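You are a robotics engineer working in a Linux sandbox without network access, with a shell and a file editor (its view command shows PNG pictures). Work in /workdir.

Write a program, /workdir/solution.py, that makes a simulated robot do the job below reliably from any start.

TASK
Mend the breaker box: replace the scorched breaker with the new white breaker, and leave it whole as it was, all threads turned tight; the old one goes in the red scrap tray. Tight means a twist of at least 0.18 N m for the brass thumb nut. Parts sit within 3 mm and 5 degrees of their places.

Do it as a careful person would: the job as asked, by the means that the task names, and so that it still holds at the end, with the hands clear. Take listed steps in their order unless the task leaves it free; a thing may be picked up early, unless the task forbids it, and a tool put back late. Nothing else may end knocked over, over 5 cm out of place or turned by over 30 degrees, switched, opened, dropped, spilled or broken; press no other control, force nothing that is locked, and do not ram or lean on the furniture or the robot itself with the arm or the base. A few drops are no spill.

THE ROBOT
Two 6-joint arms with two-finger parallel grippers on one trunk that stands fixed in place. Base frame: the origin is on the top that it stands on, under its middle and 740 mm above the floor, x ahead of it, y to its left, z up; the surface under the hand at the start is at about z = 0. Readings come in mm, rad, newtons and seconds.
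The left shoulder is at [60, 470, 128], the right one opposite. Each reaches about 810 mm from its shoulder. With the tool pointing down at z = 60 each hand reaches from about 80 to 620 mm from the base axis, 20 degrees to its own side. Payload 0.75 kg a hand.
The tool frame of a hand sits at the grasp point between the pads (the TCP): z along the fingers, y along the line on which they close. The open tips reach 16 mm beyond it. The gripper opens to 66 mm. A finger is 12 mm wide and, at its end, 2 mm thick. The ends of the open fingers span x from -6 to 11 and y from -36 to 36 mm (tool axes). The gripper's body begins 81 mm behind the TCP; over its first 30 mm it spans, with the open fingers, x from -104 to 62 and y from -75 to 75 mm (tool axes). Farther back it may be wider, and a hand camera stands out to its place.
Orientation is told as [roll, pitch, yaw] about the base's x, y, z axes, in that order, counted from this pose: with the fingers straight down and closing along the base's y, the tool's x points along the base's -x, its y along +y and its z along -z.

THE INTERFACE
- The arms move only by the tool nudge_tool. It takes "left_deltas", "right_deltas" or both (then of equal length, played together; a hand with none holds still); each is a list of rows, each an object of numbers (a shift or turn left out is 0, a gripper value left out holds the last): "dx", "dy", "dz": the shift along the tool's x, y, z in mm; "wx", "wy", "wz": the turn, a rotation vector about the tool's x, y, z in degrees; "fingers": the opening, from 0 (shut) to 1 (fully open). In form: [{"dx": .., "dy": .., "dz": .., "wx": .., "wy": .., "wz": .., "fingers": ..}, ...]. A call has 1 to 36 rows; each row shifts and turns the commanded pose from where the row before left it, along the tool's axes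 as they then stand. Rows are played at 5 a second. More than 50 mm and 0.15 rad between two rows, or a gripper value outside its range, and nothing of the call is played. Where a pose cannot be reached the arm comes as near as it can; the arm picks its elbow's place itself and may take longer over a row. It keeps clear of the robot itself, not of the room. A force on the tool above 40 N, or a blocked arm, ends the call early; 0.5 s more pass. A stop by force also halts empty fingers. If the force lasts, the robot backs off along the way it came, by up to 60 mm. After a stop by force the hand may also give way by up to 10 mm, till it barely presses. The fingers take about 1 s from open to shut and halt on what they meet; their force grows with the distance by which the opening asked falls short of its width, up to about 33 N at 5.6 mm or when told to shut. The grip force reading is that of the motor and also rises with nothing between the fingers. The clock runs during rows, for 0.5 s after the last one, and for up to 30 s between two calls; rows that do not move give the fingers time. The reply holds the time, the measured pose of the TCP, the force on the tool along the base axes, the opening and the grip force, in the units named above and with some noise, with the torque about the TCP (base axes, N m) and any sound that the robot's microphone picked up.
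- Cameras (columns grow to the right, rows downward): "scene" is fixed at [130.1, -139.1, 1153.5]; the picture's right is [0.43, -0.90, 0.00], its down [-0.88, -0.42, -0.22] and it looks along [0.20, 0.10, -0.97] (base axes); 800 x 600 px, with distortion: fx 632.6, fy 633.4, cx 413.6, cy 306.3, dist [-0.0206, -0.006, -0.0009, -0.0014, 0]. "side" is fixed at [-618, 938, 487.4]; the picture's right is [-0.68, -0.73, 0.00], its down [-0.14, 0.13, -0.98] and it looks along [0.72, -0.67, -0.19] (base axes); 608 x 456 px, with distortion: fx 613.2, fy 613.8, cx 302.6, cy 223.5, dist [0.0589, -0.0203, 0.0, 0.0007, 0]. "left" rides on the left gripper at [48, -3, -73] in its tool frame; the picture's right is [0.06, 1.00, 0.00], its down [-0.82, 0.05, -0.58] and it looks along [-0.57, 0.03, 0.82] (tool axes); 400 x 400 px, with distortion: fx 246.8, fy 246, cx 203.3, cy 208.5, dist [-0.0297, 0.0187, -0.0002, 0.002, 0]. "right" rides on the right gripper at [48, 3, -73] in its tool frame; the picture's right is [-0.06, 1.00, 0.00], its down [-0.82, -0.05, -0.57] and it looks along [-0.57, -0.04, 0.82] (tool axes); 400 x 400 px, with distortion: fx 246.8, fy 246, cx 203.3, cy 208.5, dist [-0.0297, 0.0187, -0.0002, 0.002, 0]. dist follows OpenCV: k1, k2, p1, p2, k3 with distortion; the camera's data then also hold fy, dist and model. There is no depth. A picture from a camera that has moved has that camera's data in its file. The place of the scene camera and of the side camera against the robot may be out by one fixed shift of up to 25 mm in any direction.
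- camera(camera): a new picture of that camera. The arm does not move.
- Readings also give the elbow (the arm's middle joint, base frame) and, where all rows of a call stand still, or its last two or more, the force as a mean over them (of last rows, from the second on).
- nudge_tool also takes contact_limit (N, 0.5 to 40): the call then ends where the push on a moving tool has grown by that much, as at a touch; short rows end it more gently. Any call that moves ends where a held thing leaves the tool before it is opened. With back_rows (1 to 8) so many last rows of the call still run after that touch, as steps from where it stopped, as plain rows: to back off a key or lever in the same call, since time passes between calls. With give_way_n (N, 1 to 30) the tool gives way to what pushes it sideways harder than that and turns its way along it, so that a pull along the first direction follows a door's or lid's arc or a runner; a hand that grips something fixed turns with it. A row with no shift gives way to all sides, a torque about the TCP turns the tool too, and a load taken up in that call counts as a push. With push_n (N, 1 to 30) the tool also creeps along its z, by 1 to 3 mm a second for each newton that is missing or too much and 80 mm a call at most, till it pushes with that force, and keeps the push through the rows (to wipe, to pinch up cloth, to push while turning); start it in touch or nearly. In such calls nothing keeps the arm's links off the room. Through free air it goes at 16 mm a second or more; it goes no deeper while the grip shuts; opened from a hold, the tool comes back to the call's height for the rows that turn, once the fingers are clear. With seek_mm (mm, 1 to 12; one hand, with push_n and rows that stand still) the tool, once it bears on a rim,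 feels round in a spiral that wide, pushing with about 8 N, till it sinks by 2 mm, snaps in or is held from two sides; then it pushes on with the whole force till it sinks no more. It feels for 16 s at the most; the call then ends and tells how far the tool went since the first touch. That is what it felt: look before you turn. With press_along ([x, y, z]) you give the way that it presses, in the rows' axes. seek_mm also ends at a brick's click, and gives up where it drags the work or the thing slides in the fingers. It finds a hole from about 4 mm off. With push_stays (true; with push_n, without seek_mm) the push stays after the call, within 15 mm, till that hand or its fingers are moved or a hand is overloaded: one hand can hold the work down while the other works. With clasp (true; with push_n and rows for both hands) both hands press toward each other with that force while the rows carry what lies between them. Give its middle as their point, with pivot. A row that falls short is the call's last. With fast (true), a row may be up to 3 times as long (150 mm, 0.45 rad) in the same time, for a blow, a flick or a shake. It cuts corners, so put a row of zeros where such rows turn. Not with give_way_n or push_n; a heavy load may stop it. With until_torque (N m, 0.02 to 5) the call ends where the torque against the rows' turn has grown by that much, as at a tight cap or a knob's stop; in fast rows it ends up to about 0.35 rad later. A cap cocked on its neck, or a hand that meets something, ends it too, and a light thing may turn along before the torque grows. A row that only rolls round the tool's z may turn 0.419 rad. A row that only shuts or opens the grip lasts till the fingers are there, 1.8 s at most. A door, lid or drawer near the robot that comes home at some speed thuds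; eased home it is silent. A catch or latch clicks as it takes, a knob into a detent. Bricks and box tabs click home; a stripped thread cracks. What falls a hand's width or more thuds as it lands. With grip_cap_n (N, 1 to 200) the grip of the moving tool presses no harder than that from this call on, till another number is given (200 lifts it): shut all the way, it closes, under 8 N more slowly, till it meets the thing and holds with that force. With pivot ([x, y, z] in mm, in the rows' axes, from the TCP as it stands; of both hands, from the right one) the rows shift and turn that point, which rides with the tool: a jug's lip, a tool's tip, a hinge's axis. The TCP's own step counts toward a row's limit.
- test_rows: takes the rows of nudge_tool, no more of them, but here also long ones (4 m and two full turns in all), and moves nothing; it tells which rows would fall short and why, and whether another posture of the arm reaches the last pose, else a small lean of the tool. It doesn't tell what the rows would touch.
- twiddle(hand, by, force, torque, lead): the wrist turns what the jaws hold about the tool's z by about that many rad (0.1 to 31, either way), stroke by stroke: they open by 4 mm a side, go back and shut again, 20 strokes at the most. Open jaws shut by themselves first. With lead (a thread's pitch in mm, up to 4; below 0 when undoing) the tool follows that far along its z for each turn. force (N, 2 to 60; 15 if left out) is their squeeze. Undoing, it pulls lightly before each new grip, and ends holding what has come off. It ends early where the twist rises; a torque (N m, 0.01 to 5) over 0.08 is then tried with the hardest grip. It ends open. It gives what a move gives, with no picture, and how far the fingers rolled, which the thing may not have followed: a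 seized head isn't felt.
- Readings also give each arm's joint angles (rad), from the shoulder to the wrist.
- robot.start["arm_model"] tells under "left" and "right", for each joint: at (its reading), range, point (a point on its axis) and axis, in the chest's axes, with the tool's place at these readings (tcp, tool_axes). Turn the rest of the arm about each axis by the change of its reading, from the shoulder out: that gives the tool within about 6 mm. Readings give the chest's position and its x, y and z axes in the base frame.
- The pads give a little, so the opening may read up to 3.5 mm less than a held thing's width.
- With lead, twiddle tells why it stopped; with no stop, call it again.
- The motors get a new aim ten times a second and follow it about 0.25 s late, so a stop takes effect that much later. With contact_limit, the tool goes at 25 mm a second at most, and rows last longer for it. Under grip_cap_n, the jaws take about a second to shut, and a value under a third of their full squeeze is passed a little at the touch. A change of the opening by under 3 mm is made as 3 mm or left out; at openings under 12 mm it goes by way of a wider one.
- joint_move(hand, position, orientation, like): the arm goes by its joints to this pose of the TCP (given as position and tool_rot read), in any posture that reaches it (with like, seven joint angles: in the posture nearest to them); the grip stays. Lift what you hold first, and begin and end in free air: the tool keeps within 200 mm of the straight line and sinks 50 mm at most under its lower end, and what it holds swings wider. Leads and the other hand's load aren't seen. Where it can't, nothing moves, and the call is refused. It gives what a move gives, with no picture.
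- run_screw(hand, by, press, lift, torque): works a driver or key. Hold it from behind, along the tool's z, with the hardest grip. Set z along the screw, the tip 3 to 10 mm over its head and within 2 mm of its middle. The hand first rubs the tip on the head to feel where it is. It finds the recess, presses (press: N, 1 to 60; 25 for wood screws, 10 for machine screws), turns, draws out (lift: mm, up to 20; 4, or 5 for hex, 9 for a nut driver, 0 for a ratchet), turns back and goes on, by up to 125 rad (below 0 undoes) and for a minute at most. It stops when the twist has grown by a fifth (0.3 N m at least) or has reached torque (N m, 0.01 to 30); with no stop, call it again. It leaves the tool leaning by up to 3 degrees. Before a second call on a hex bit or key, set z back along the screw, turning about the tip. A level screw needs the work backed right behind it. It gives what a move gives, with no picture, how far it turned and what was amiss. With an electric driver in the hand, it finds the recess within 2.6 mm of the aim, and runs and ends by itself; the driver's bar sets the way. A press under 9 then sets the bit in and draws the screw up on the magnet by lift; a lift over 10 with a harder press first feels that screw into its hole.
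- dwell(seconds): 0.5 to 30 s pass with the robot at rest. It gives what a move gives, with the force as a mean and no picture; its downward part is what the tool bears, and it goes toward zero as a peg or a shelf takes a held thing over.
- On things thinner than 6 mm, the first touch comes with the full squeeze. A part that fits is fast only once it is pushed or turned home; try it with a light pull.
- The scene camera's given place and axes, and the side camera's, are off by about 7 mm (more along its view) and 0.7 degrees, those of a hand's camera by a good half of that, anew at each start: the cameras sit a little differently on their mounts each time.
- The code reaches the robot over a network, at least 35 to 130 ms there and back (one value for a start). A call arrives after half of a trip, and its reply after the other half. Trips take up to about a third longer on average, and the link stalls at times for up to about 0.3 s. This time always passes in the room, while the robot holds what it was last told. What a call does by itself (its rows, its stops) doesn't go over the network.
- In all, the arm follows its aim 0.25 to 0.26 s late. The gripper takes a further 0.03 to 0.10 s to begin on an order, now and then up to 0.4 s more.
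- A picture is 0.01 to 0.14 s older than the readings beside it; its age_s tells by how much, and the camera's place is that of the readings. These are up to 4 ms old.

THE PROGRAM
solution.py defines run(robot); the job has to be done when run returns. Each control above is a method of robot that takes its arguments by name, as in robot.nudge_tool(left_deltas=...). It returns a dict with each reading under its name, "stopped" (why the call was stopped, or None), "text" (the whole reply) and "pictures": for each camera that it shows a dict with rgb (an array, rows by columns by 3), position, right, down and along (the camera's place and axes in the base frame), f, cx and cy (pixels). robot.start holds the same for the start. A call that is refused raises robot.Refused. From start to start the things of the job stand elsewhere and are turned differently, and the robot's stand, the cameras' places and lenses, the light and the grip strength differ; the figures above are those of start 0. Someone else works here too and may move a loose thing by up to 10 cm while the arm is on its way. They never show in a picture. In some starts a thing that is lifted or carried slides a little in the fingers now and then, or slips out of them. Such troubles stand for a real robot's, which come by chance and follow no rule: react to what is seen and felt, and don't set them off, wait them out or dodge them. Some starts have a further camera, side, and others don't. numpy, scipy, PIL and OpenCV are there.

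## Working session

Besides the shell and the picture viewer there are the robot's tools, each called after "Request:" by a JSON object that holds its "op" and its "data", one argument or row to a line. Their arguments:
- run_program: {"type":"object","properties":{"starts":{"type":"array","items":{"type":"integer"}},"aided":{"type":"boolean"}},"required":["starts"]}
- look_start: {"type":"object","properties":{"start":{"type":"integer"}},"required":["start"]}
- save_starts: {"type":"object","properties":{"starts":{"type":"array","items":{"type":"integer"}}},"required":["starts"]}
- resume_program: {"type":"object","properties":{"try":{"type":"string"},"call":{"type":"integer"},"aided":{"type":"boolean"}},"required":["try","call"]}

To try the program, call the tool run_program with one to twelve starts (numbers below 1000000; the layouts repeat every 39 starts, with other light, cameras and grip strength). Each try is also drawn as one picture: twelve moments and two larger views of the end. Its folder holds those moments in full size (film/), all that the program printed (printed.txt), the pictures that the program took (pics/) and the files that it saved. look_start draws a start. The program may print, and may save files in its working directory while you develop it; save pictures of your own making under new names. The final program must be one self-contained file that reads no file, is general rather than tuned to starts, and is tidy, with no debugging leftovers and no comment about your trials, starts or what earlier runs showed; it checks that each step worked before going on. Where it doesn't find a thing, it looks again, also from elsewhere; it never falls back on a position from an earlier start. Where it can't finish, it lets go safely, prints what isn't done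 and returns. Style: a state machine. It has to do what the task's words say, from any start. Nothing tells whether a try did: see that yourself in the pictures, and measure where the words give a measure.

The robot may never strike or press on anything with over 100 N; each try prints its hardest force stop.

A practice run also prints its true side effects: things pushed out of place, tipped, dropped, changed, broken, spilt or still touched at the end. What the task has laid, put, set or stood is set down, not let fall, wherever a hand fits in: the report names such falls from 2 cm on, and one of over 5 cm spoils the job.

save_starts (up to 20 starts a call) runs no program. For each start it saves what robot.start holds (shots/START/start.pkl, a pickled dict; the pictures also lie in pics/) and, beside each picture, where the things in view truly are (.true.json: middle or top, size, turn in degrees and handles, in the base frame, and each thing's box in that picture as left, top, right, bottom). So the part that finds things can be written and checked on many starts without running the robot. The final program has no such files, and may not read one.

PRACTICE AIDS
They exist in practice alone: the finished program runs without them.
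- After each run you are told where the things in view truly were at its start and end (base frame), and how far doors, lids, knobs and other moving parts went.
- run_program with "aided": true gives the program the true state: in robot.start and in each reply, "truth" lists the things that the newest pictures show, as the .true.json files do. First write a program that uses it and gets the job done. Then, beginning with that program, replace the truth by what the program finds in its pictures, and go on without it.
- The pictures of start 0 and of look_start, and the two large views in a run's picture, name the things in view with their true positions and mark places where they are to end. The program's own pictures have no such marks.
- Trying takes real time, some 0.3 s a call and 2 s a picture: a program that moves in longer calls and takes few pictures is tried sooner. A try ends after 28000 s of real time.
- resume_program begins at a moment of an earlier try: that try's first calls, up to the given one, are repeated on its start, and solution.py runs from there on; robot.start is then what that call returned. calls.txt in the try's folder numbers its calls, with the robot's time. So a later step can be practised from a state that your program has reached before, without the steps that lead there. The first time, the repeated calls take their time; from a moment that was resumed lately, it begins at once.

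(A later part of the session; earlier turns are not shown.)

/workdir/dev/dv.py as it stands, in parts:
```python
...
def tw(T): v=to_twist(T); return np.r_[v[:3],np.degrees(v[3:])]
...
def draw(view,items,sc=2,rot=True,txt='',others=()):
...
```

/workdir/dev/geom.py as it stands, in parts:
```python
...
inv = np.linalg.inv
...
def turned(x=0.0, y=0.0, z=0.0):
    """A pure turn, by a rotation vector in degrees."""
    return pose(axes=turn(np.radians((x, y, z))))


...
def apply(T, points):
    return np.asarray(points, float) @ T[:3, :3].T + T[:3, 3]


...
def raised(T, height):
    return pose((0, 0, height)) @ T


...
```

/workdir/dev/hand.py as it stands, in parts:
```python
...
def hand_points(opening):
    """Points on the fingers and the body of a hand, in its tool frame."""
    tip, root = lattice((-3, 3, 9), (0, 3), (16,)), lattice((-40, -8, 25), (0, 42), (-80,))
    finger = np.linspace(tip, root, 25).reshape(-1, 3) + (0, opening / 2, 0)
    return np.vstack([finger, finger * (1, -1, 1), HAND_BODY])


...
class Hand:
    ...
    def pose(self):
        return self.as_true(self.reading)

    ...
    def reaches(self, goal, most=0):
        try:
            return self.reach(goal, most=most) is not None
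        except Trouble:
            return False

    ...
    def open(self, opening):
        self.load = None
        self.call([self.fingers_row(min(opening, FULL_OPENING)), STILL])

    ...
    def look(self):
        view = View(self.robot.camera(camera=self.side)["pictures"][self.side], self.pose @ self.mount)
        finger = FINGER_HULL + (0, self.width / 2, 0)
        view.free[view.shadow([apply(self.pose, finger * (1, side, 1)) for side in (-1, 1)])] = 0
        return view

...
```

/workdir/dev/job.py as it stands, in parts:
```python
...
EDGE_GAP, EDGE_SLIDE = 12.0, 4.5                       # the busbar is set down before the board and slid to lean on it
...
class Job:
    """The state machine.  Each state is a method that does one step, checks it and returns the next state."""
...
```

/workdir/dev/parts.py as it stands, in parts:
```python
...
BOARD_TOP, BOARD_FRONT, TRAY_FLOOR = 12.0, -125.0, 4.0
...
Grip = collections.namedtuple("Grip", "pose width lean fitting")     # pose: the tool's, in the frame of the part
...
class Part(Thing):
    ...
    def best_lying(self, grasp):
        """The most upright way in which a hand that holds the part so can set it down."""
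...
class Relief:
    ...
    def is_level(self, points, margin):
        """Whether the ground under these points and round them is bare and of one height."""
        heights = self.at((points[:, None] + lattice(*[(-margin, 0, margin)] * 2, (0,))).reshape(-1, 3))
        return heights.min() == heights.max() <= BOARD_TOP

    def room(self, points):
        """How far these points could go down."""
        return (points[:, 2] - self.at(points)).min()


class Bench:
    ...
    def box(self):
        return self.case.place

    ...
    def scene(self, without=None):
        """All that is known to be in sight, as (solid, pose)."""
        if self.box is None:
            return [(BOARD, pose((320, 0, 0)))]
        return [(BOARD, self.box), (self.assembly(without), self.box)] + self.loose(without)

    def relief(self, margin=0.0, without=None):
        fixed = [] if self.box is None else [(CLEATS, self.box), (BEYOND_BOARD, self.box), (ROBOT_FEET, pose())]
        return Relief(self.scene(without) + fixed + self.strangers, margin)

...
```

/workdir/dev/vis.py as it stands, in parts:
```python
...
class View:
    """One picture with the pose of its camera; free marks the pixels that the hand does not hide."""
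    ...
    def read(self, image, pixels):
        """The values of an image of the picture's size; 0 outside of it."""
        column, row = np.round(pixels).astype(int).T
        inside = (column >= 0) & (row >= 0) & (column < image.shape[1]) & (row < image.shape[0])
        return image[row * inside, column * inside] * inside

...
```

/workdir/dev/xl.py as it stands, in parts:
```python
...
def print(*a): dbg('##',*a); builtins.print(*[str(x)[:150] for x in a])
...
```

Request:
{"op": "run_program", "data": {
  "starts": [7,2,0],
  "aided": true
}}

```text
start 7: the program ran to its end; ended at 1707 s after 976 calls; force stops 1, the hardest at 40 N; side effects: none; picture: runs/018_start7/film.png
truly, at the start (base frame, mm): grey breaker cover middle [318.0, -45.0, 67.0], turned -90.0 degrees; grey main switch middle [318.0, -9.0, 57.0], turned -90.0 degrees; new white breaker middle [434.0, -209.0, 49.0], turned 69.0 degrees; cream lighting breaker middle [318.0, -81.0, 57.0], turned -90.0 degrees; orange busbar middle [349.0, -45.0, 70.0], turned -90.0 degrees; brass thumb nut middle [318.0, 36.0, 81.0], turned -90.0 degrees; brass thumb nut middle [318.0, -126.0, 81.0], turned -90.0 degrees; scorched breaker middle [318.0, -45.0, 57.0], turned -90.0 degrees; green t-shirt middle [277.0, 507.0, 29.0], its own corners (two of the hem, then the upper outer ends) [[191.0, 506.0, 6.0], [275.0, 474.0, 18.0], [254.0, 606.0, 5.0], [261.0, 433.0, 5.0]], the middle of its top edge [343.0, 594.0, 7.0], 19% lying open; blue wash tub middle [404.0, 510.0, 25.0], turned -90.0 degrees; wooden breaker case middle [318.0, -45.0, 51.0], turned -90.0 degrees; grey t-shirt middle [497.0, 507.0, 29.0], its own corners (two of the hem, then the upper outer ends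) [[411.0, 506.0, 6.0], [495.0, 474.0, 18.0], [474.0, 606.0, 5.0], [481.0, 433.0, 5.0]], the middle of its top edge [563.0, 594.0, 7.0], 19% lying open; teal kit board middle [358.0, -45.0, 19.0], turned -90.0 degrees; red scrap tray middle [428.0, -365.0, 30.0], turned -90.0 degrees; breaker box leaflet middle [636.0, -320.0, 133.0], turned -90.0 degrees
truly, at the end (base frame, mm): grey breaker cover middle [284.0, -89.0, 84.0], turned -108.0 degrees; grey main switch middle [318.0, -9.0, 57.0], turned -90.0 degrees; new white breaker middle [318.0, -45.0, 57.0], turned -90.0 degrees; cream lighting breaker middle [318.0, -81.0, 57.0], turned -90.0 degrees; orange busbar middle [349.0, -45.0, 70.0], turned -90.0 degrees; brass thumb nut middle [321.0, 107.0, 20.0], turned 26.0 degrees; brass thumb nut middle [319.0, -195.0, 20.0], turned 1.0 degrees; scorched breaker middle [435.0, -368.0, 53.0], turned -91.0 degrees; red scrap tray inside top [428.0, -365.0, 16.0], turned -90.0 degrees; green t-shirt middle [277.0, 507.0, 29.0], its own corners (two of the hem, then the upper outer ends) [[191.0, 506.0, 6.0], [275.0, 474.0, 18.0], [254.0, 606.0, 5.0], [261.0, 433.0, 5.0]], the middle of its top edge [343.0, 594.0, 7.0], 19% lying open; blue wash tub middle [404.0, 510.0, 25.0], turned -90.0 degrees; grey t-shirt middle [497.0, 507.0, 29.0], its own corners (two of the hem, then the upper outer ends) [[411.0, 506.0, 6.0], [495.0, 474.0, 18.0], [474.0, 606.0, 5.0], [481.0, 433.0, 5.0]], the middle of its top edge [563.0, 594.0, 7.0], 19% lying open; red scrap tray middle [428.0, -365.0, 30.0], turned -90.0 degrees; breaker box leaflet middle [636.0, -320.0, 133.0], turned -90.0 degrees; stock carton middle [100.0, -770.0, 440.0], turned -180.0 degrees; 6 A stock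 carton lid middle [100.0, -763.0, 472.0], turned to -0.0 degrees (shut 0.0, open 170.0)
truly, parts that move: 6 A stock carton lid turns from 0 (shut) to 170 (open) degrees: -0 at the start, -0 to -0 on the way, -0 at the end
Trouble: the busbar does not go into its place.
Trouble: the busbar does not go into its place.
Trouble: the busbar does not go into its place.
Trouble: the busbar is not where it was.
Trouble: the busbar was not found.
Trouble: the busbar was not found.
Trouble: the busbar cannot be gripped as it lies.
Trouble: the busbar was not found.
Trouble: the busbar was not found.
Trouble: the busbar was not found.
Trouble: the busbar was not found.
Trouble: the busbar was not found.
Trouble: the busbar cannot be gripped as it lies.
Trouble: the busbar cannot be gripped as it lies.
Trouble: the busbar was not found.
Trouble: the busbar was not found.
Trouble: the busbar was not found.
Trouble: the busbar was not found.
Trouble: the busbar was not found.
Trouble: the cover has slipped out.
Not done: the left thumb nut, the right thumb nut, the cover.

start 2: the program ran to its end; ended at 1591 s after 1098 calls; force stops 9, the hardest at 50 N; side effects: none; picture: runs/018_start2/film.png
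truly, at the start (base frame, mm): grey breaker cover middle [318.0, -45.0, 67.0], turned -90.0 degrees; grey main switch middle [318.0, -9.0, 57.0], turned -90.0 degrees; new white breaker middle [360.0, -208.0, 49.0], turned -170.0 degrees; cream lighting breaker middle [318.0, -81.0, 57.0], turned -90.0 degrees; orange busbar middle [349.0, -45.0, 70.0], turned -90.0 degrees; brass thumb nut middle [318.0, 36.0, 81.0], turned -90.0 degrees; brass thumb nut middle [318.0, -126.0, 81.0], turned -90.0 degrees; scorched breaker middle [318.0, -45.0, 57.0], turned -90.0 degrees; red scrap tray inside top [428.0, -365.0, 16.0], turned -90.0 degrees; wooden breaker case middle [318.0, -45.0, 51.0], turned -90.0 degrees; teal kit board middle [358.0, -45.0, 19.0], turned -90.0 degrees; red scrap tray middle [428.0, -365.0, 30.0], turned -90.0 degrees; fuse board leaflet middle [636.0, 120.0, 133.0], turned -90.0 degrees; breaker box leaflet middle [636.0, -320.0, 133.0], turned -90.0 degrees
truly, at the end (base frame, mm): grey breaker cover middle [324.0, -48.0, 67.0], turned -90.0 degrees; grey main switch middle [324.0, -12.0, 58.0], turned -90.0 degrees; new white breaker middle [323.0, -49.0, 58.0], turned -90.0 degrees; cream lighting breaker middle [323.0, -85.0, 57.0], turned -90.0 degrees; orange busbar middle [354.0, -49.0, 71.0], turned -91.0 degrees; brass thumb nut middle [324.0, 33.0, 81.0], turned -75.0 degrees; brass thumb nut middle [323.0, -129.0, 81.0], turned -96.0 degrees; scorched breaker middle [434.0, -371.0, 53.0], turned -160.0 degrees; red scrap tray inside top [431.0, -368.0, 16.0], turned -90.0 degrees; red scrap tray middle [431.0, -368.0, 30.0], turned -90.0 degrees; green t-shirt middle [277.0, 507.0, 29.0], its own corners (two of the hem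, then the upper outer ends) [[191.0, 506.0, 6.0], [275.0, 474.0, 18.0], [254.0, 606.0, 5.0], [261.0, 433.0, 5.0]], the middle of its top edge [343.0, 594.0, 7.0], 19% lying open; breaker box leaflet middle [636.0, -320.0, 133.0], turned -90.0 degrees; blue wash tub middle [404.0, 510.0, 25.0], turned -90.0 degrees
y is not where it was.
Trouble: the scrap tray was not found.
Trouble: the scorched breaker is not where it was.
Trouble: the right thumb nut is not where it was.
Trouble: the left thumb nut is not tight.
Trouble: the left hand was stopped: stopped in row 1 (left hand): the force on the tool passed its limit at 43 N (the readings are from after the stop
Trouble: the left hand was stopped: stopped in row 1 (left hand): the force on the tool passed its limit at 50 N (the readings are from after the stop
Trouble: the left hand was stopped: stopped in row 1 (left hand): the force on the tool passed its limit at 50 N (the readings are from after the stop
Trouble: the left hand was stopped: stopped in row 1 (left hand): the force on the tool passed its limit at 47 N (the readings are from after the stop
Trouble: the left hand was stopped: stopped in row 1 (left hand): the force on the tool passed its limit at 49 N (the readings are from after the stop
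Trouble: the left hand was stopped: stopped in row 1 (left hand): the force on the tool passed its limit at 46 N (the readings are from after the stop
Trouble: the left hand was stopped: stopped in row 1 (left hand): the force on the tool passed its limit at 42 N (the readings are from after the stop
Trouble: the left hand was stopped: stopped in row 1 (left hand): the arm was blocked (hand on something outside); the commanded pose is now the measu
Trouble: the left hand was stopped: stopped in row 1 (left hand): the arm was blocked (hand on something outside); the commanded pose is now the measu
Trouble: the left hand was stopped: stopped in row 1 (left hand): the arm was blocked (hand on something outside); the commanded pose is now the measu
Trouble: the left hand was stopped: stopped in row 1 (left hand): the force on the tool passed its limit at 46 N (the readings are from after the stop
Trouble: the left hand was stopped: stopped in row 1 (left hand): the arm was blocked (hand on something outside); the commanded pose is now the measu
Trouble: the left hand was stopped: stopped in row 1 (left hand): the arm was blocked (hand on something outside); the commanded pose is now the measu
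Trouble: the left hand was stopped: stopped in row 1 (left hand): the arm was blocked (hand on something outside); the commanded pose is now the measu
Trouble: the left hand was stopped: stopped in row 1 (left hand): the force on the tool passed its limit at 49 N (the readings are from after the stop
Not done: the left thumb nut.

start 0: the program ran to its end; ended at 390 s after 234 calls; force stops 0; side effects: busbar is still touched; picture: runs/018_start0/film.png
truly, at the start (base frame, mm): grey breaker cover middle [318.0, -45.0, 67.0], turned -90.0 degrees; grey main switch middle [318.0, -9.0, 57.0], turned -90.0 degrees; new white breaker middle [267.0, -203.0, 49.0], turned -163.0 degrees; cream lighting breaker middle [318.0, -81.0, 57.0], turned -90.0 degrees; orange busbar middle [349.0, -45.0, 70.0], turned -90.0 degrees; brass thumb nut middle [318.0, 36.0, 81.0], turned -90.0 degrees; brass thumb nut middle [318.0, -126.0, 81.0], turned -90.0 degrees; scorched breaker middle [318.0, -45.0, 57.0], turned -90.0 degrees; red scrap tray inside top [428.0, -365.0, 16.0], turned -90.0 degrees; red scrap tray middle [428.0, -365.0, 30.0], turned -90.0 degrees; grey t-shirt middle [497.0, 507.0, 29.0], its own corners (two of the hem, then the upper outer ends) [[411.0, 506.0, 6.0], [495.0, 474.0, 18.0], [474.0, 606.0, 5.0], [481.0, 433.0, 5.0]], the middle of its top edge [563.0, 594.0, 7.0], 19% lying open; blue wash tub middle [404.0, 510.0, 25.0], turned -90.0 degrees; green t-shirt middle [277.0, 507.0, 29.0], its own corners (two of the hem, then the upper outer ends) [[191.0, 506.0, 6.0], [275.0, 474.0, 18.0], [254.0, 606.0, 5.0], [261.0, 433.0, 5.0]], the middle of its top edge [343.0, 594.0, 7.0], 19% lying open; breaker box leaflet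 middle [636.0, -320.0, 133.0], turned -90.0 degrees; wooden breaker case middle [318.0, -45.0, 51.0], turned -90.0 degrees
truly, at the end (base frame, mm): grey breaker cover middle [105.0, -189.0, 24.0], turned -90.0 degrees; grey main switch middle [318.0, -9.0, 57.0], turned -90.0 degrees; new white breaker middle [267.0, -203.0, 49.0], turned -162.0 degrees; cream lighting breaker middle [318.0, -81.0, 57.0], turned -90.0 degrees; orange busbar middle [348.0, -44.0, 116.0], turned -90.0 degrees; brass thumb nut middle [312.0, 110.0, 20.0], turned 26.0 degrees; brass thumb nut middle [345.0, -191.0, 20.0], turned 2.0 degrees; scorched breaker middle [318.0, -45.0, 57.0], turned -90.0 degrees; red scrap tray inside top [428.0, -365.0, 16.0], turned -90.0 degrees; wooden breaker case middle [318.0, -45.0, 51.0], turned -90.0 degrees; teal kit board middle [358.0, -45.0, 19.0], turned -90.0 degrees; green t-shirt middle [277.0, 507.0, 29.0], its own corners (two of the hem, then the upper outer ends) [[191.0, 506.0, 6.0], [275.0, 474.0, 18.0], [254.0, 606.0, 5.0], [261.0, 433.0, 5.0]], the middle of its top edge [343.0, 594.0, 7.0], 19% lying open; blue wash tub middle [404.0, 510.0, 25.0], turned -90.0 degrees; fuse board leaflet middle [636.0, 120.0, 133.0], turned -90.0 degrees; grey t-shirt middle [497.0, 507.0, 29.0], its own corners (two of the hem, then the upper outer ends) [[411.0, 506.0, 6.0], [495.0, 474.0, 18.0], [474.0, 606.0, 5.0], [481.0, 433.0, 5.0]], the middle of its top edge [563.0, 594.0, 7.0], 19% lying open; red scrap tray middle [428.0, -365.0, 30.0], turned -90.0 degrees
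truly, parts that move: 6 A stock carton lid turns from 0 (shut) to 170 (open) degrees: -0 at the start, -0 to -0 on the way, -0 at the end
Trouble: there is no room for the busbar.
Trouble: there is no room for the busbar.
Trouble: there is no room for the busbar.
Trouble: there is no room for the busbar.
Trouble: there is no room for the busbar.
Trouble: there is no room for the busbar.
Trouble: there is no room for the busbar.
Trouble: there is no room for the busbar.
Trouble: there is no room for the busbar.
Trouble: there is no room for the busbar.
Trouble: there is no room for the busbar.
Trouble: there is no room for the busbar.
Trouble: there is no room for the busbar.
Trouble: there is no room for the busbar.
Trouble: there is no room for the busbar.
Trouble: there is no room for the busbar.
Trouble: there is no room for the busbar.
Trouble: there is no room for the busbar.
Trouble: there is no room for the busbar.
Trouble: there is no room for the busbar.
Trouble: there is no room for the busbar.
Not done: the left thumb nut, the right thumb nut, the cover, the busbar, the scorched breaker, the new breaker.
```

```bash
cd /workdir; cut -c1-170 runs/018_start0/dbg.txt | head -120
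```

```text
== prepare: 0 t 0.0 shift [0. 0. 0.] [0. 0. 0.]
== find_box: 21 t 19.9 shift [0. 0. 0.] [0. 0. 0.]
   25 detect breaker box 0.84 73 (array([555.8,  92.6,  59.5]), -175, 6)  1.8s
   27 detect breaker box 0.15 22 (array([321.4,   1.3,  54.2]), 47, 7)  0.9s
   30 detect breaker box 0.80 305 (array([315.9, -42.6,  53.4]), -6, 1)  2.2s
   32 detect breaker box 0.81 271 (array([313.5, -40.3,  53. ]), -6, 2)  2.0s
== search:new 32 t 43.7 shift [-0.   0.  -0.4] [-1.4 -0.7  5.4]
   36 box 0.75 366 [-1.   0.2  0.  -0.1 -0.1  0.6] 0.1s
   36 detect new breaker 0.88 255 (array([ 262.5, -201.9,   49.2]), -73, 0) [([267.0, -203.0, 49.0], -163.0, 0)] 4.1s
   38 box 0.77 300 [-0.9 -0.1 -0.2  0.1  0.1  0.1] 0.1s
   38 detect new breaker 0.80 266 (array([ 262.5, -201.9,   49. ]), -73, 0) [([267.0, -203.0, 49.0], -163.0, 0)] 4.2s
   true [([267.0, -203.0, 49.0], -163.0, 0)]
== search:scrap 38 t 60.5 shift [-1.  -1.6 -0.6] [-1.4 -0.7  6. ]
   42 detect scrap tray 0.60 213 (array([ 431.4, -365.2,   23.5]), 90, 1) [([428.0, -365.0, 30.0], -90.0, 0)] 1.0s
   44 detect scrap tray 0.62 248 (array([ 430.8, -365.4,   24.6]), 0, 1) [([428.0, -365.0, 30.0], -90.0, 0)] 0.7s
   true [([428.0, -365.0, 30.0], -90.0, 0)]
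== unscrew:left 44 t 73.6 shift [-1.  -1.6 -0.6] [-1.4 -0.7  6. ]
   48 box 0.81 276 [ 2.3  1.3 -0.3  2.8 -1.9 -2.7] 0.1s
   50 box 0.77 370 [ 0.1  0.6 -0.8 -0.   0.  -0.3] 0.2s
   50 left thumb nut 0.62 50 [-0. -0.  0.  0. -0. -0.] 0.0s
   stroke (162, -324, 200.0) wrist -161 h 0.9 tq -0.03 w 24.9
   stroke (162, -324, 22) wrist -162 h 1.8 tq -0.02 w 24.9
   stroke (162, -324, 22) wrist -162 h 2.7 tq -0.07 w 24.9
   stroke (162, -324, 22) wrist -162 h 3.6 tq -0.02 w 24.7
   stroke (162, -324, 22) wrist -162 h 4.5 tq -0.06 w 24.5
   stroke (162, -324, 22) wrist -162 h 5.4 tq -0.04 w 24.5
   stroke (162, -324, 22) wrist -162 h 6.0 tq -0.01 w 24.5
   79 box 0.72 339 [ 0.4 -1.1  0.3 -0.  -0.  -0.1] 0.1s
   79 left thumb nut 0.69 55 [-0.1  0.  -0.5 -0.  -0.  -0. ] 0.0s
   true [([317.0, 37.0, 87.0], 26.0, 0), ([318.0, -126.0, 81.0], -90.0, 0)]
== take:left 79 t 159.6 shift [-0.9 -2.6 -1. ] [ 1.8 -2.7 -3.2]
   grip left lean 0 True open 34.0 tilt 0 yaw -90 0.0s
   83 box 0.84 296 [-0.6  0.1 -0.5 -0.2  0.1  0.3] 0.1s
   85 box 0.76 356 [ 0.6  0.2  0.4  0.2 -0.  -0.3] 0.2s
   91 box 0.74 323 [ 0.   0.1 -0.2  0.  -0.  -0.3] 0.2s
== lift:left 92 t 171.8 shift [-1.3 -2.7 -1.3] [ 1.8 -2.8 -3.5]
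   95 left thumb nut 0.55 33 [-0.9 -0.1  1.  -1.2 -1.8 -0. ] 0.0s
   95 box 0.79 296 [-0.5 -0.6  0.3 -0.1  0.1  0.3] 0.1s
   true [([317.0, 38.0, 123.0], 27.0, 0), ([318.0, -126.0, 81.0], -90.0, 0)]
== park:left 95 t 174.9 shift [-0.7 -2.2 -1. ] [ 1.8 -2.7 -3.2]
   spot [310.  110.   12.1] tilt 0 hand 2 0.0s
   97 left thumb nut 0.70 43 [-0.  -0.   0.3 -0.4 -0.2 -0. ] 0.0s
   97 box 0.80 249 [-0.8 -1.3  0.9 -0.4 -0.5 -0.4] 0.1s
   99 left thumb nut 0.73 43 [ 0.2  0.  -0.4  0.1 -0.4  0. ] 0.1s
   99 box 0.65 57 [ 0.6  1.2 -0.6  0.1  0.  -0.7] 0.4s
   push 2 {'rows': 10} dz -5.0 [-0.8  1.   5.8] h -61.4
   107 box 0.75 73 [ 0.5  1.1 -0.3  0.2  0.  -0.6] 0.2s
   107 left thumb nut 0.82 66 [-0.9  1.3  1.  -0.3 -0.1 -0. ] 0.1s
   true [([312.0, 110.0, 20.0], 26.0, 0), ([318.0, -126.0, 81.0], -90.0, 0)]
== unscrew:right 107 t 191.1 shift [ 0.6 -1.4 -0.1] [ 2.2 -2.3 -3.7]
   111 box 0.80 396 [-0.2 -0.3 -0.   0.   0.  -0.1] 0.1s
   113 box 0.78 361 [ 0.  -0.4 -0.5 -0.2  0.1  0.1] 0.1s
   113 left thumb nut 0.71 57 [-0.  -0.2  0.5  0.1 -0.  -0. ] 0.0s
   stroke (162, -324, 200.0) wrist -162 h 1.4 tq -0.02 w 24.7
   stroke (162, -324, 22) wrist -162 h 2.3 tq 0.00 w 24.9
   stroke (162, -324, 22) wrist -161 h 3.2 tq -0.01 w 24.3
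   stroke (162, -324, 22) wrist -163 h 4.1 tq 0.03 w 24.0
   stroke (162, -324, 22) wrist -162 h 5.0 tq -0.04 w 24.0
   stroke (162, -324, 22) wrist -162 h 5.9 tq 0.04 w 24.0
   stroke (162, -324, 22) wrist -162 h 6.0 tq -0.06 w 24.0
   143 box 0.73 349 [-0.  -0.   0.1 -0.1  0.  -0.1] 0.2s
   143 left thumb nut 0.66 53 [ 0.  -0.   0.4  0.  -0.  -0. ] 0.1s
   true [([312.0, 110.0, 20.0], 26.0, 0), ([318.0, -125.0, 87.0], 4.0, 0)]
== take:right 143 t 277.6 shift [-1.8 -1.8 -1. ] [-1.3 -0.9  5.8]
   grip right lean 0 True open 34.0 tilt 0 yaw 90 0.0s
   147 box 0.83 389 [-0.2  0.2  0.5 -0.1 -0.2 -0.2] 0.2s
   149 box 0.72 348 [-0.1 -0.2 -0.3  0.1  0.1  0.3] 0.2s
   151 box 0.77 330 [ 0.2 -0.1 -0.2 -0.   0.1  0. ] 0.1s
== lift:right 156 t 289.6 shift [-1.9 -1.8 -1. ] [-1.3 -0.9  5.9]
   159 left thumb nut 0.77 48 [-0.1 -0.4  2.3  0.4 -2.5 -0.1] 0.1s
   159 box 0.80 307 [-0.4  0.3  0.   0.2 -0.  -0. ] 0.2s
   true [([312.0, 110.0, 20.0], 26.0, 0), ([318.0, -126.0, 121.0], 2.0, 0)]
== park:right 159 t 292.6 shift [-1.6 -2.2 -0.9] [-1.3 -0.8  5.9]
   spot [ 340.  -190.    12.1] tilt 0 hand 2 0.0s
   161 left thumb nut 0.85 53 [-0.  -0.   0.2 -0.3 -1.4 -0. ] 0.0s
   161 box 0.80 310 [-0.2 -0.4  0.4  0.7 -0.2  0.1] 0.1s
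   163 left thumb nut 0.97 60 [-0.  -0.  -0.1  0.4  0.7  0. ] 0.0s
   163 box 0.65 130 [ 0.3 -0.3  0.2  0.2 -0.1  0.5] 0.5s
   push 2 {'rows': 10} dz -6.6 [2.  2.1 9.3] h -62.0
   169 box 0.74 113 [ 0.1 -0.5  0.3 -0.2  0.1  0.5] 0.1s
   169 left thumb nut 0.76 59 [-0.2 -1.8  2.4  0.1 -0.  -0. ] 0.0s
   true [([312.0, 110.0, 20.0], 26.0, 0), ([345.0, -191.0, 20.0], 2.0, 0)]
== take:cover 169 t 306.9 shift [-2.  -2.4 -0.5] [-1.5 -0.1  6. ]
   grip right lean 0 True open 23.0 tilt 0 yaw 90 0.0s
   173 box 0.81 236 [ 1.7  1.9  0.1 -1.1  0.3 -0.5] 0.1s
   175 box 0.75 144 [-0.3 -1.  -0.6 -0.2  0.2  0.2] 0.1s
   180 box 0.67 189 [-0.5 -0.1 -0.4 -0.2  0.   0.1] 0.1s
   settle 7 [ 0.5  0.4  1.3 -0.2 -0.1  0. ]
== lift:cover 188 t 325.6 shift [-1.2 -1.6 -1.4] [-1.1 -1.6  5.8]
   191 cover 0.60 73 [-0.7  0.1  1.5  0.3  0.   0.2] 0.1s
   191 box 0.81 273 [ 0.5  0.1  1.1  0.4  0.1 -0.1] 0.1s
   true [([317.0, -45.0, 109.0], -90.0, 0)]
== park:cover 191 t 328.9 shift [-1.1 -1.1 -0.2] [-1.  -1.2  5.7]
   spot [ 100. -190.    0.] tilt 0 hand 0 0.0s
   193 cover 0.76 87 [ 0.8 -0.   0.1 -0.1 -0.3 -0.1] 0.1s
   195 cover 0.79 94 [ 0.1 -0.2  0.3 -0.9 -0.2 -0.1] 0.1s
   push 2 {'rows': 10} dz -5.4 [ 1.4 -0.2  8.3] h -42.8
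   201 cover 0.75 155 [-0.3 -0.1  0.1 -0.5  0.   0. ] 0.1s
   true [([105.0, -189.0, 24.0], -90.0, 0)]
== take:busbar 201 t 345.3 shift [-1.1 -1.1 -0.2] [-1.  -1.2  5.7]
   grip right lean 0 True open 53.0 tilt 0 yaw -0 0.0s
   205 box 0.88 331 [-0.2  0.3 -0.7 -0.4  0.1 -0.4] 0.1s
   207 box 0.87 487 [-0.1  0.1 -0.2  0.  -0.1  0.3] 0.2s
   211 box 0.77 299 [-0.1 -0.2 -0.2 -0.1  0.1  0.1] 0.1s
== lift:busbar 212 t 359.0 shift [-1.5 -1.4 -1.3] [-1.5 -1.3  5.7]
   ! 213 {'heard': 'pop'}
   215 busbar 0.74 90 [ 0.7 -0.1 -0.1  0.6 -2.5  0.1] 0.1s
   215 box 0.90 550 [ 0.4 -0.4  0.7  0.1  0.  -0.1] 0.2s
   true [([349.0, -45.0, 112.0], -90.0, 0)]
== park:busbar 215 t 362.2 shift [-1.1 -1.  -0.6] [-1.4 -1.3  5.6]
## Trouble: there is no room for the busbar.
   true [([349.0, -45.0, 112.0], -90.0, 0)]
== recover:busbar 215 t 362.2 shift [-1.1 -1.  -0.6] [-1.4 -1.3  5.6]
   true [([349.0, -44.0, 113.0], -90.0, 1)]
== park:busbar 216 t 364.1 shift [-1.1 -1.  -0.6] [-1.4 -1.3  5.6]
## Trouble: there is no room for the busbar.
   true [([349.0, -44.0, 113.0], -90.0, 1)]
== recover:busbar 216 t 364.1 shift [-1.1 -1.  -0.6] [-1.4 -1.3  5.6]
   true [([349.0, -44.0, 113.0], -90.0, 1)]
== park:busbar 217 t 365.5 shift [-1.1 -1.  -0.6] [-1.4 -1.3  5.6]
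```

```bash
cd /workdir; cat >> dev/dv.py <<'P'
ATTR=('place','seat','last_seen','astray','done','loosened')
def things(j): return [*j.bench.parts,j.bench.tray,j.bench.case]
class _R: pass
_logs={}
def logof(run):
    if run not in _logs: _logs[run]=(pickle.load(open('/workdir/runs/%s/log.pkl'%run,'rb')),pickle.load(open('/workdir/runs/%s/marks.pkl'%run,'rb')))
    return _logs[run]
def revive(run,key):
    """job at a mark (name or name#k) or at the picture of call number key; gives job, view"""
    log,marks=logof(run); r=_R(); r.start={**marks[0][3],**log[0]['rep']}; j=Job(r); base=marks[0][1]
    if isinstance(key,str): nm,_,k=key.partition('#'); blob=[m for m in marks if m[0]==nm][int(k or 0)][2]
    else: blob=log[key-base]['snap']
    th,hs,d,side,part=pickle.loads(blob); by={t.name:t for t in things(j)}
    for n,a in th.items(): by[n].__dict__.update(a)
    for s,H in j.hands.items(): H.__dict__.update(hs[s]); H.load=by.get(H.load); H.grip=H.grip and Grip(*H.grip)
    j.__dict__.update(d); j.hand=j.hands[side]; j.part=by.get(part)
    if isinstance(key,str): return j,None
    r.camera=lambda camera: log[key-base]['rep']; return j,j.hand.look()
def overlay(run,key,sc=1.5,fix=True):
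    j,v=revive(run,key)
    if fix:
        try: v=j.look(wide=True)
        except Trouble: pass
    return draw(v,j.bench.scene()[1:]+j.hand.carried,sc,txt='%s %d'%(run,key))
def raw(run,key,sc=1.5):
    log,marks=logof(run); p=list(log[key-marks[0][1]]['rep']['pictures'].values())[0]
    return draw(View(p),[],sc,txt='%s %d'%(run,key))
P
cat > tmp/t.py <<'P'
exec(open('/workdir/dev/dv.py').read())
j,_=revive('018_start0','park:busbar'); B=j.bench; H=j.hand; p=B.busbar
print(B.box, tw(H.grasp)); L=p.best_lying(H.grasp); print(tw(L))
spot=B.box@pose((BOARD_FRONT-EDGE_GAP,50,0))@turned(y=4); G=spot@inv(H.grasp)
print(B.relief().is_level(apply(spot,p.shell-(14,0,0)),10),B.relief(8).room(apply(G,hand_points(53))),H.reaches(G),H.reaches(raised(G,60),10),G[:3,3])
P
python3 tmp/t.py; grep -n -A70 "== insert:busbar" runs/018_start7/dbg.txt | cut -c1-170 | head -75
```

```text
[[  1.    0.    0.  314.3]
 [ -0.    1.    0.  -44.1]
 [  0.    0.    1.    0. ]
 [  0.    0.    0.    1. ]] [  5.8   0.1  32.1  -0.3 177.5   0.8]
[-0.1  0.   0.  -0.  -0.  -0.2]
True -0.324003363355871 True True [187.    6.1  31.2]
184:== insert:busbar 323 t 473.9 shift [ 0.   4.  -0.6] [2.6 1.  0.8]
185-   325 busbar 0.64 78 [  4.7   0.2   0.1  -0.8 -13.7  -0.6] 0.3s
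186-   325 box 0.91 594 [ 1.8  2.8 -0.1  0.1  1.3 -0. ] 0.2s
187-   327 busbar 0.71 86 [ 0.5 -0.  -0.9  0.1 -0.3  0.1] 0.0s
188-   327 box 0.74 401 [ 0.7 -0.2  0.   0.7 -0.2 -0.3] 0.1s
189-   330 busbar 0.69 83 [ 0.4 -0.1 -1.2  0.5 -0.3  0.2] 0.0s
190-   330 box 0.75 395 [ 0.5  0.3  0.1 -0.2  0.4 -0.1] 0.1s
191-   334 busbar 0.74 89 [ 0.6 -0.1 -1.2  0.6 -0.4  0.2] 0.0s
192-   334 box 0.72 384 [ 0.1  0.2 -0.3  0.1 -0.1 -0. ] 0.1s
193-   339 busbar 0.73 88 [ 0.6 -0.1 -1.4  0.7 -0.6  0.2] 0.0s
194-   339 box 0.71 350 [-0.   0.   0.6 -0.   0.3 -0.1] 0.1s
195-   sink False 9 [-0.2  0.2 14.7  0.1 -0.3 -0.1] [ 0.7  0.8  7.6  0.9 -0.1  0.1] [6.5 7.9 1.8]
196-   ! 352 {'the right tool went since the first touch': [0.8, 2.1, 0.4]}
197-   push 6 {'seek_mm': 2} dz 0.0 [ 1.8  3.5 12.1] h 7.5
198-   sink False 3 [ 1.7  4.2  7.5  2.3 -0.9 -2.6] [-1.   2.2  7.1  0.8 -0.4  0.6] [ 7.   8.8 18.3]
199-## Trouble: the busbar does not go into its place.
200-   true [([349.0, -48.0, 79.0], -89.0, 33)]
201-== recover:busbar 356 t 518.4 shift [ 3.1  0.8 -0.4] [ 3.1 -0.7  0.1]
202-   true [([349.0, -57.0, 88.0], -89.0, 34)]
203:== insert:busbar 358 t 521.4 shift [ 3.1  0.8 -0.4] [ 3.1 -0.7  0.1]
204-   360 busbar 0.70 84 [ 0.2  0.  -0.7 -0.3  0.1 -0. ] 0.1s
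205-   360 box 0.76 437 [-0.2 -0.3 -0.5  0.1 -0.2  0.2] 0.1s
206-   362 busbar 0.74 89 [ 0.3  0.1 -0.6 -0.6 -0.3  0. ] 0.0s
207-   362 box 0.75 415 [ 0.1  0.2  0.1 -0.1 -0.  -0.2] 0.1s
208-   367 busbar 0.74 89 [ 0.1 -0.  -0.2  0.2  0.2 -0.2] 0.0s
209-   367 box 0.73 398 [-0.1 -0.   0.3  0.  -0.1  0.2] 0.1s
210-   373 busbar 0.71 86 [ 0.1  0.  -0.1  0.  -0.2  0. ] 0.0s
211-   373 box 0.70 350 [ 0.1 -0.2 -0.1 -0.1  0.2 -0.1] 0.1s
212-   settle 7 [-0.3 -0.7 -0.2  0.4 -0.5 -0.3]
213-   381 busbar 0.70 85 [ 0.   0.  -0.  -0.1 -0.1 -0. ] 0.0s
214-   381 box 0.74 365 [ 0.2  0.3 -0.3  0.1 -0.1 -0.1] 0.1s
215-   sink False 4 [-0.  -0.2 11.5 -0.1  0.2  0.1] [ 1.2  1.6 10.6  0.4 -0.2 -0.1] [ 8.9 10.   1.3]
216-   ! 391 {'the right tool went since the first touch': [2.4, 0.9, 0.3]}
217-   push 6 {'seek_mm': 2} dz -2.2 [ 4.7  2.4 17.4] h 8.2
218-   sink False 3 [ 3.6  3.3  8.2  1.3 -1.3 -3.8] [-1.2  2.   8.2  1.   0.1  1. ] [-3.  -3.1 25.5]
219-## Trouble: the busbar does not go into its place.
220-   true [([350.0, -45.0, 79.0], -88.0, 33)]
221-== recover:busbar 395 t 566.2 shift [ 3.1  0.9 -0.8] [ 3.2 -0.5  0.1]
222-   true [([351.0, -48.0, 85.0], -86.0, 34)]
223:== insert:busbar 397 t 569.2 shift [ 3.1  0.9 -0.8] [ 3.2 -0.5  0.1]
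224-   399 busbar 0.59 71 [-0.2  0.   0.6 -0.2  1.3 -0.2] 0.0s
225-   399 box 0.72 418 [-1.5 -1.   0.3  0.  -0.1  0.4] 0.1s
226-   401 busbar 0.52 63 [-0.1 -0.1  0.2  0.3  0.1  0.5] 0.0s
227-   401 box 0.76 422 [ 1.3  0.6  0.1 -0.1  0.2 -0.2] 0.1s
228-   settle 6 [-0.  -1.  -0.5 -0.4 -0.1 -0.2]
229-   408 busbar 0.70 85 [ 0.3  0.  -0.6 -0.  -1.  -0.2] 0.0s
230-   408 box 0.70 378 [ 0.   0.5 -0.   0.  -0.1 -0. ] 0.1s
231-   settle 6 [ 0.  -0.   1.2  0.9 -0.3 -0.5]
232-   415 busbar 0.74 89 [ 0.1  0.  -0.2 -0.1 -0.4  0. ] 0.0s
233-   415 box 0.72 363 [-0.1 -0.  -0.5  0.   0.  -0. ] 0.1s
234-   settle 13 [ 0.4  0.9 -2.2  0.8 -1.1 -0.3]
235-   429 busbar 0.75 91 [-0. -0. -0.  0.  0.  0.] 0.0s
236-   429 box 0.73 374 [ 0.2  0.2  0.   0.   0.1 -0.1] 0.1s
237-   settle 7 [ 0.5  0.4 -0.9 -0.3 -0.6 -0.1]
238-   sink False 5 [-0.5 -0.4 13.9  0.3  0.6  0.1] [ 0.7  0.8  8.   0.6  0.2 -0.3] [10.4 12.6  3.5]
239-   ! 442 {'the right tool went since the first touch': [0.1, -0.3, 0.5]}
240-   push 6 {'seek_mm': 2} dz 0.4 [ -9.8 -11.9   5.4] h 8.3
241-   sink False 3 [ 1.1  1.3  8.3  1.2 -0.5 -3.4] [-0.2  2.   8.1  0.4 -0.3  0.6] [-3.1 -2.8 17. ]
242-## Trouble: the busbar does not go into its place.
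243-   true [([350.0, -44.0, 81.0], -88.0, 33)]
244-== recover:busbar 446 t 623.2 shift [ 3.   0.6 -0.8] [ 3.2 -0.5  0.1]
245-   true [([350.0, -52.0, 89.0], -87.0, 33)]
246:== insert:busbar 448 t 626.3 shift [ 3.   0.6 -0.8] [ 3.2 -0.5  0.1]
247-   450 busbar 0.68 82 [-0.2 -0.   0.3 -0.1  0.6  0.1] 0.0s
248-   450 box 0.73 401 [-0.3 -0.5  0.3 -0.1 -0.   0.2] 0.1s
249-   452 busbar 0.68 82 [ 0.2  0.  -0.2  0.1 -0.5 -0. ] 0.1s
250-   452 box 0.70 331 [ 0.6  0.3 -0.8 -0.1  0.  -0.1] 0.1s
251-   456 busbar 0.71 86 [-0.   0.  -0.  -0.   0.2 -0.1] 0.0s
252-   456 box 0.75 410 [-0.2  0.1  0.8  0.1 -0.1  0. ] 0.1s
253-   settle 7 [-0.6 -1.  -3.1 -0.5 -0.1  0. ]
254-   464 busbar 0.71 86 [-0.  0. -0. -0.  0.  0.] 0.0s
255-   464 box 0.74 393 [ 0.2 -0.1  0.3  0.1 -0.1  0. ] 0.1s
256-   469 busbar 0.69 84 [ 0.1  0.  -0.1 -0.  -0.4  0. ] 0.0s
257-   469 box 0.71 347 [ 0.  -0.  -0.3 -0.1  0.2 -0.1] 0.1s
258-   sink False 4 [-0.  -0.3 14.8  0.6 -0.2  0.1] [ 0.5  0.7 13.6  0.8 -0.5  0.1] [-3.3 -5.7 -2.7]
```

```bash
cd /workdir; sed -n '/== park:busbar/,/== insert:busbar/p' runs/018_start7/dbg.txt | cut -c1-150 | head -80; cat > tmp/t.py <<'P'
exec(open('/workdir/dev/dv.py').read())
log,_=logof('018_start7'); ks=[i for i,l in enumerate(log) if 'snap' in l]; print([k for k in ks if 200<k<340])
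P
python3 tmp/t.py
```

```text
== park:busbar 216 t 349.4 shift [ 1.5  0.4 -0.3] [ 2.7 -0.4  0.9]
   spot [187.6   1.9   0. ] tilt 4 hand 6 0.0s
   218 busbar 0.64 79 [ 0.1  0.1 -0.2  0.  -0.5  0. ] 0.0s
   218 box 0.75 601 [-1.3 -2.9  1.3  0.3 -1.4 -0.3] 0.2s
   220 busbar 0.59 73 [-0.2  0.1  0.1  0.1  0.5  0. ] 0.1s
   220 box 0.73 190 [ 0.3 -0.1 -1.5  0.3  0.2 -0.1] 0.2s
   push 2 {'rows': 10} dz -5.5 [0.6 0.5 5.5] h -55.1
   228 box 0.74 242 [ 0.   0.1  0.1 -0.2 -0.1 -0.2] 0.1s
   228 busbar 0.83 125 [ 3.   0.7 -2.  -0.2 -7.  -1.1] 0.4s
   true [([186.0, 8.0, 13.0], -90.0, 27)]
== take:scorched 228 t 366.7 shift [ 0.5  3.3 -0.3] [3.  0.9 0.2]
   grip right lean 0 True open 58.5 tilt 0 yaw 89 0.0s
   232 box 0.90 448 [-1.9  0.3 -0.5 -0.8 -0.4  0.6] 0.1s
   234 box 0.91 783 [-0.   0.2 -0.1 -0.1  0.1 -0.1] 0.2s
   237 box 0.83 597 [-0.4  0.1  0.4 -0.1 -0.1 -0.1] 0.1s
== lift:scorched 238 t 380.6 shift [ 1.2  1.  -0.5] [ 2.5 -0.1  0.6]
   ! 239 {'heard': 'pop'}
   241 scorched breaker 0.75 147 [-0.7  0.4  1.   0.3 -0.3  0.2] 0.1s
   241 box 0.91 305 [ 1.8  0.5  0.3  0.  -0.2  0.3] 0.1s
   true [([317.0, -45.0, 134.0], -89.0, 0)]
== scrap:scorched 241 t 385.0 shift [ 1.6  2.7 -0.2] [ 2.3 -0.1  0.9]
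   spot [ 429.8 -369.9   12.7] tilt 2 hand 3 0.0s
   243 scorched breaker 0.74 144 [-0.1 -0.  -0.1  0.   0.1 -0. ] 0.1s
   243 box 0.81 745 [-4.4 -0.9 -0.2 -1.6 -0.3 -0.2] 0.2s
   243 scrap tray 0.66 96 [ 0.3 -0.8  0.8  2.   3.2 -0.9] 0.3s
   spot [ 430.3 -370.8   13.4] tilt 6 hand 6 0.0s
   245 scorched breaker 0.71 138 [-0.   0.1  0.1 -0.  -0.   0. ] 0.1s
   245 box 0.73 555 [-1.6  0.4  0.8 -0.6  0.  -0.5] 0.1s
   245 scrap tray 0.68 69 [ 0.9 -2.4  0.1 -2.9 -0.1  0.2] 0.3s
   spot [ 431.1 -373.    13.3] tilt 5 hand 5 0.0s
   push 2 {'rows': 10} dz 0.0 [0.6 0.  2.4] h -0.1
   251 box 0.82 528 [ 0.7 -0.3 -0.9  0.4  0.1  0.1] 0.2s
   251 scorched breaker 0.76 170 [ 4.4  0.1 -3.8 -0.5 -5.3 -0.5] 0.4s
   true [([435.0, -368.0, 53.0], -91.0, 0)]
== take:new 251 t 399.5 shift [ 0.9 -2.7 -0.6] [ 2.1 -1.8  0.4]
   grip right lean 0 True open 58.5 tilt 0 yaw 69 0.5s
   255 box 0.90 26 [-7.   4.9  7.3  2.1  2.3  0.1] 0.3s
   255 new breaker 0.96 222 [-2.7  1.7 -0.4  0.   0.8 -0.5] 0.1s
   257 new breaker 0.95 233 [ 1.2 -0.1 -0.  -0.2 -0.1 -0.1] 0.1s
   261 new breaker 0.77 182 [ 0.6  0.   0.1  0.2 -0.2  0.1] 0.1s
== lift:new 262 t 411.7 shift [ 0.9 -2.7 -0.6] [ 2.1 -1.8  0.4]
   264 new breaker 0.74 174 [ 0.  -0.6 -0.2  0.2 -0.1  0.1] 0.1s
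   true [([434.0, -209.0, 66.0], 69.0, 0)]
== insert:new 264 t 413.7 shift [ 0.9 -2.7 -0.6] [ 2.1 -1.8  0.4]
   266 new breaker 0.69 162 [ 0.2 -0.  -0.1  0.1 -0.1 -0. ] 0.1s
   266 box 0.91 286 [-5.8 -0.8  0.9 -1.3 -0.3  0.2] 0.5s
   268 new breaker 0.69 163 [-0. -0.  0.  0. -0.  0.] 0.1s
   268 box 0.88 294 [ 1.6  0.1  0.   0.  -0.5  0.4] 0.1s
   270 new breaker 0.69 164 [-0.  0. -0.  0. -0.  0.] 0.1s
   270 box 0.89 298 [-0.3  0.1 -0.3 -0.1  0.1 -0.2] 0.1s
   272 new breaker 0.68 161 [ 0. -0. -0. -0. -0. -0.] 0.1s
   272 box 0.87 294 [ 0.  -0.2  0.  -0.  -0.1  0.1] 0.1s
   274 new breaker 0.68 162 [ 0. -0. -0. -0. -0.  0.] 0.1s
   274 box 0.86 281 [ 0.2 -0.  -0.4 -0.1  0.   0.1] 0.1s
   sink True 18 [ 0.3 -0.1 75.7 -0.3  0.1  0.1] [-0.9 -0.9  3.6 -0.3  0.2 -0. ] [-3.7 -5.7 -0.2]
   true [([317.0, -46.0, 60.0], -90.0, 0)]
== press_home:new 292 t 439.9 shift [ 1.8  1.6 -0.4] [ 2.9 -0.3  1. ]
   ! 293 {'heard': 'snap'}
   push 23  dz -3.9 [-3.8 -6.1 23.4] h -0.2
   294 new breaker 0.71 117 [ 0.   0.  -0.4  0.3 -1.  -0.2] 0.1s
   294 box 0.78 401 [-0.4 -0.2  0.   0.1  0.3 -0.4] 0.1s
   297 box 0.82 551 [ 0.2  0.2  0.3  0.  -0.2 -0. ] 0.2s
   297 new breaker 0.74 160 [ 0.1 -0.2 -0.1  0.4  0.  -0. ] 0.1s
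   true [([317.0, -46.0, 57.0], -90.0, 0)]
== take:busbar 297 t 445.4 shift [ 1.9  1.7 -0.1] [ 2.7 -0.5  0.6]
   grip right lean 0 True open 53.0 tilt 3 yaw -1 0.2s
   301 box 0.67 541 [-1.6 -2.6 -0.3 -0.1 -1.5  0.3] 0.8s
   301 busbar 0.56 88 [ 1.6  1.2 -2.1 -0.1 -3.   0.1] 0.3s
   303 box 0.68 356 [-0.3  0.4 -0.2 -0.1  0.1 -0. ] 0.1s
   303 busbar 0.55 92 [-1.3  0.3  0.3  1.3  5.2  0.4] 0.3s
   307 box 0.59 124 [ 0.3 -0.   0.7 -0.   0.  -0.4] 0.4s
   307 busbar 0.56 80 [-1.2  0.3  0.4  0.9  2.7  0.5] 0.2s
   settle 13 [ 2.2 -0.1 -1.2 -0.7  0.2 -0.1]
== lift:busbar 321 t 471.9 shift [ 0.   4.  -0.6] [2.6 1.  0.8]
   323 busbar 0.59 71 [ 0.8  0.1  0.5 -0.5 -0.3  0.5] 0.0s
   323 box 0.60 128 [ 0.7  0.2  1.7  0.3 -0.4 -0.3] 0.4s
   true [([194.0, 1.0, 24.0], -91.0, 17)]
== insert:busbar 323 t 473.9 shift [ 0.   4.  -0.6] [2.6 1.  0.8]
[201, 205, 207, 209, 216, 218, 220, 228, 232, 234, 237, 241, 243, 245, 251, 255, 257, 261, 264, 266, 268, 270, 272, 274, 294, 297, 301, 303, 307, 323, 325, 327, 330, 334, 339]
```

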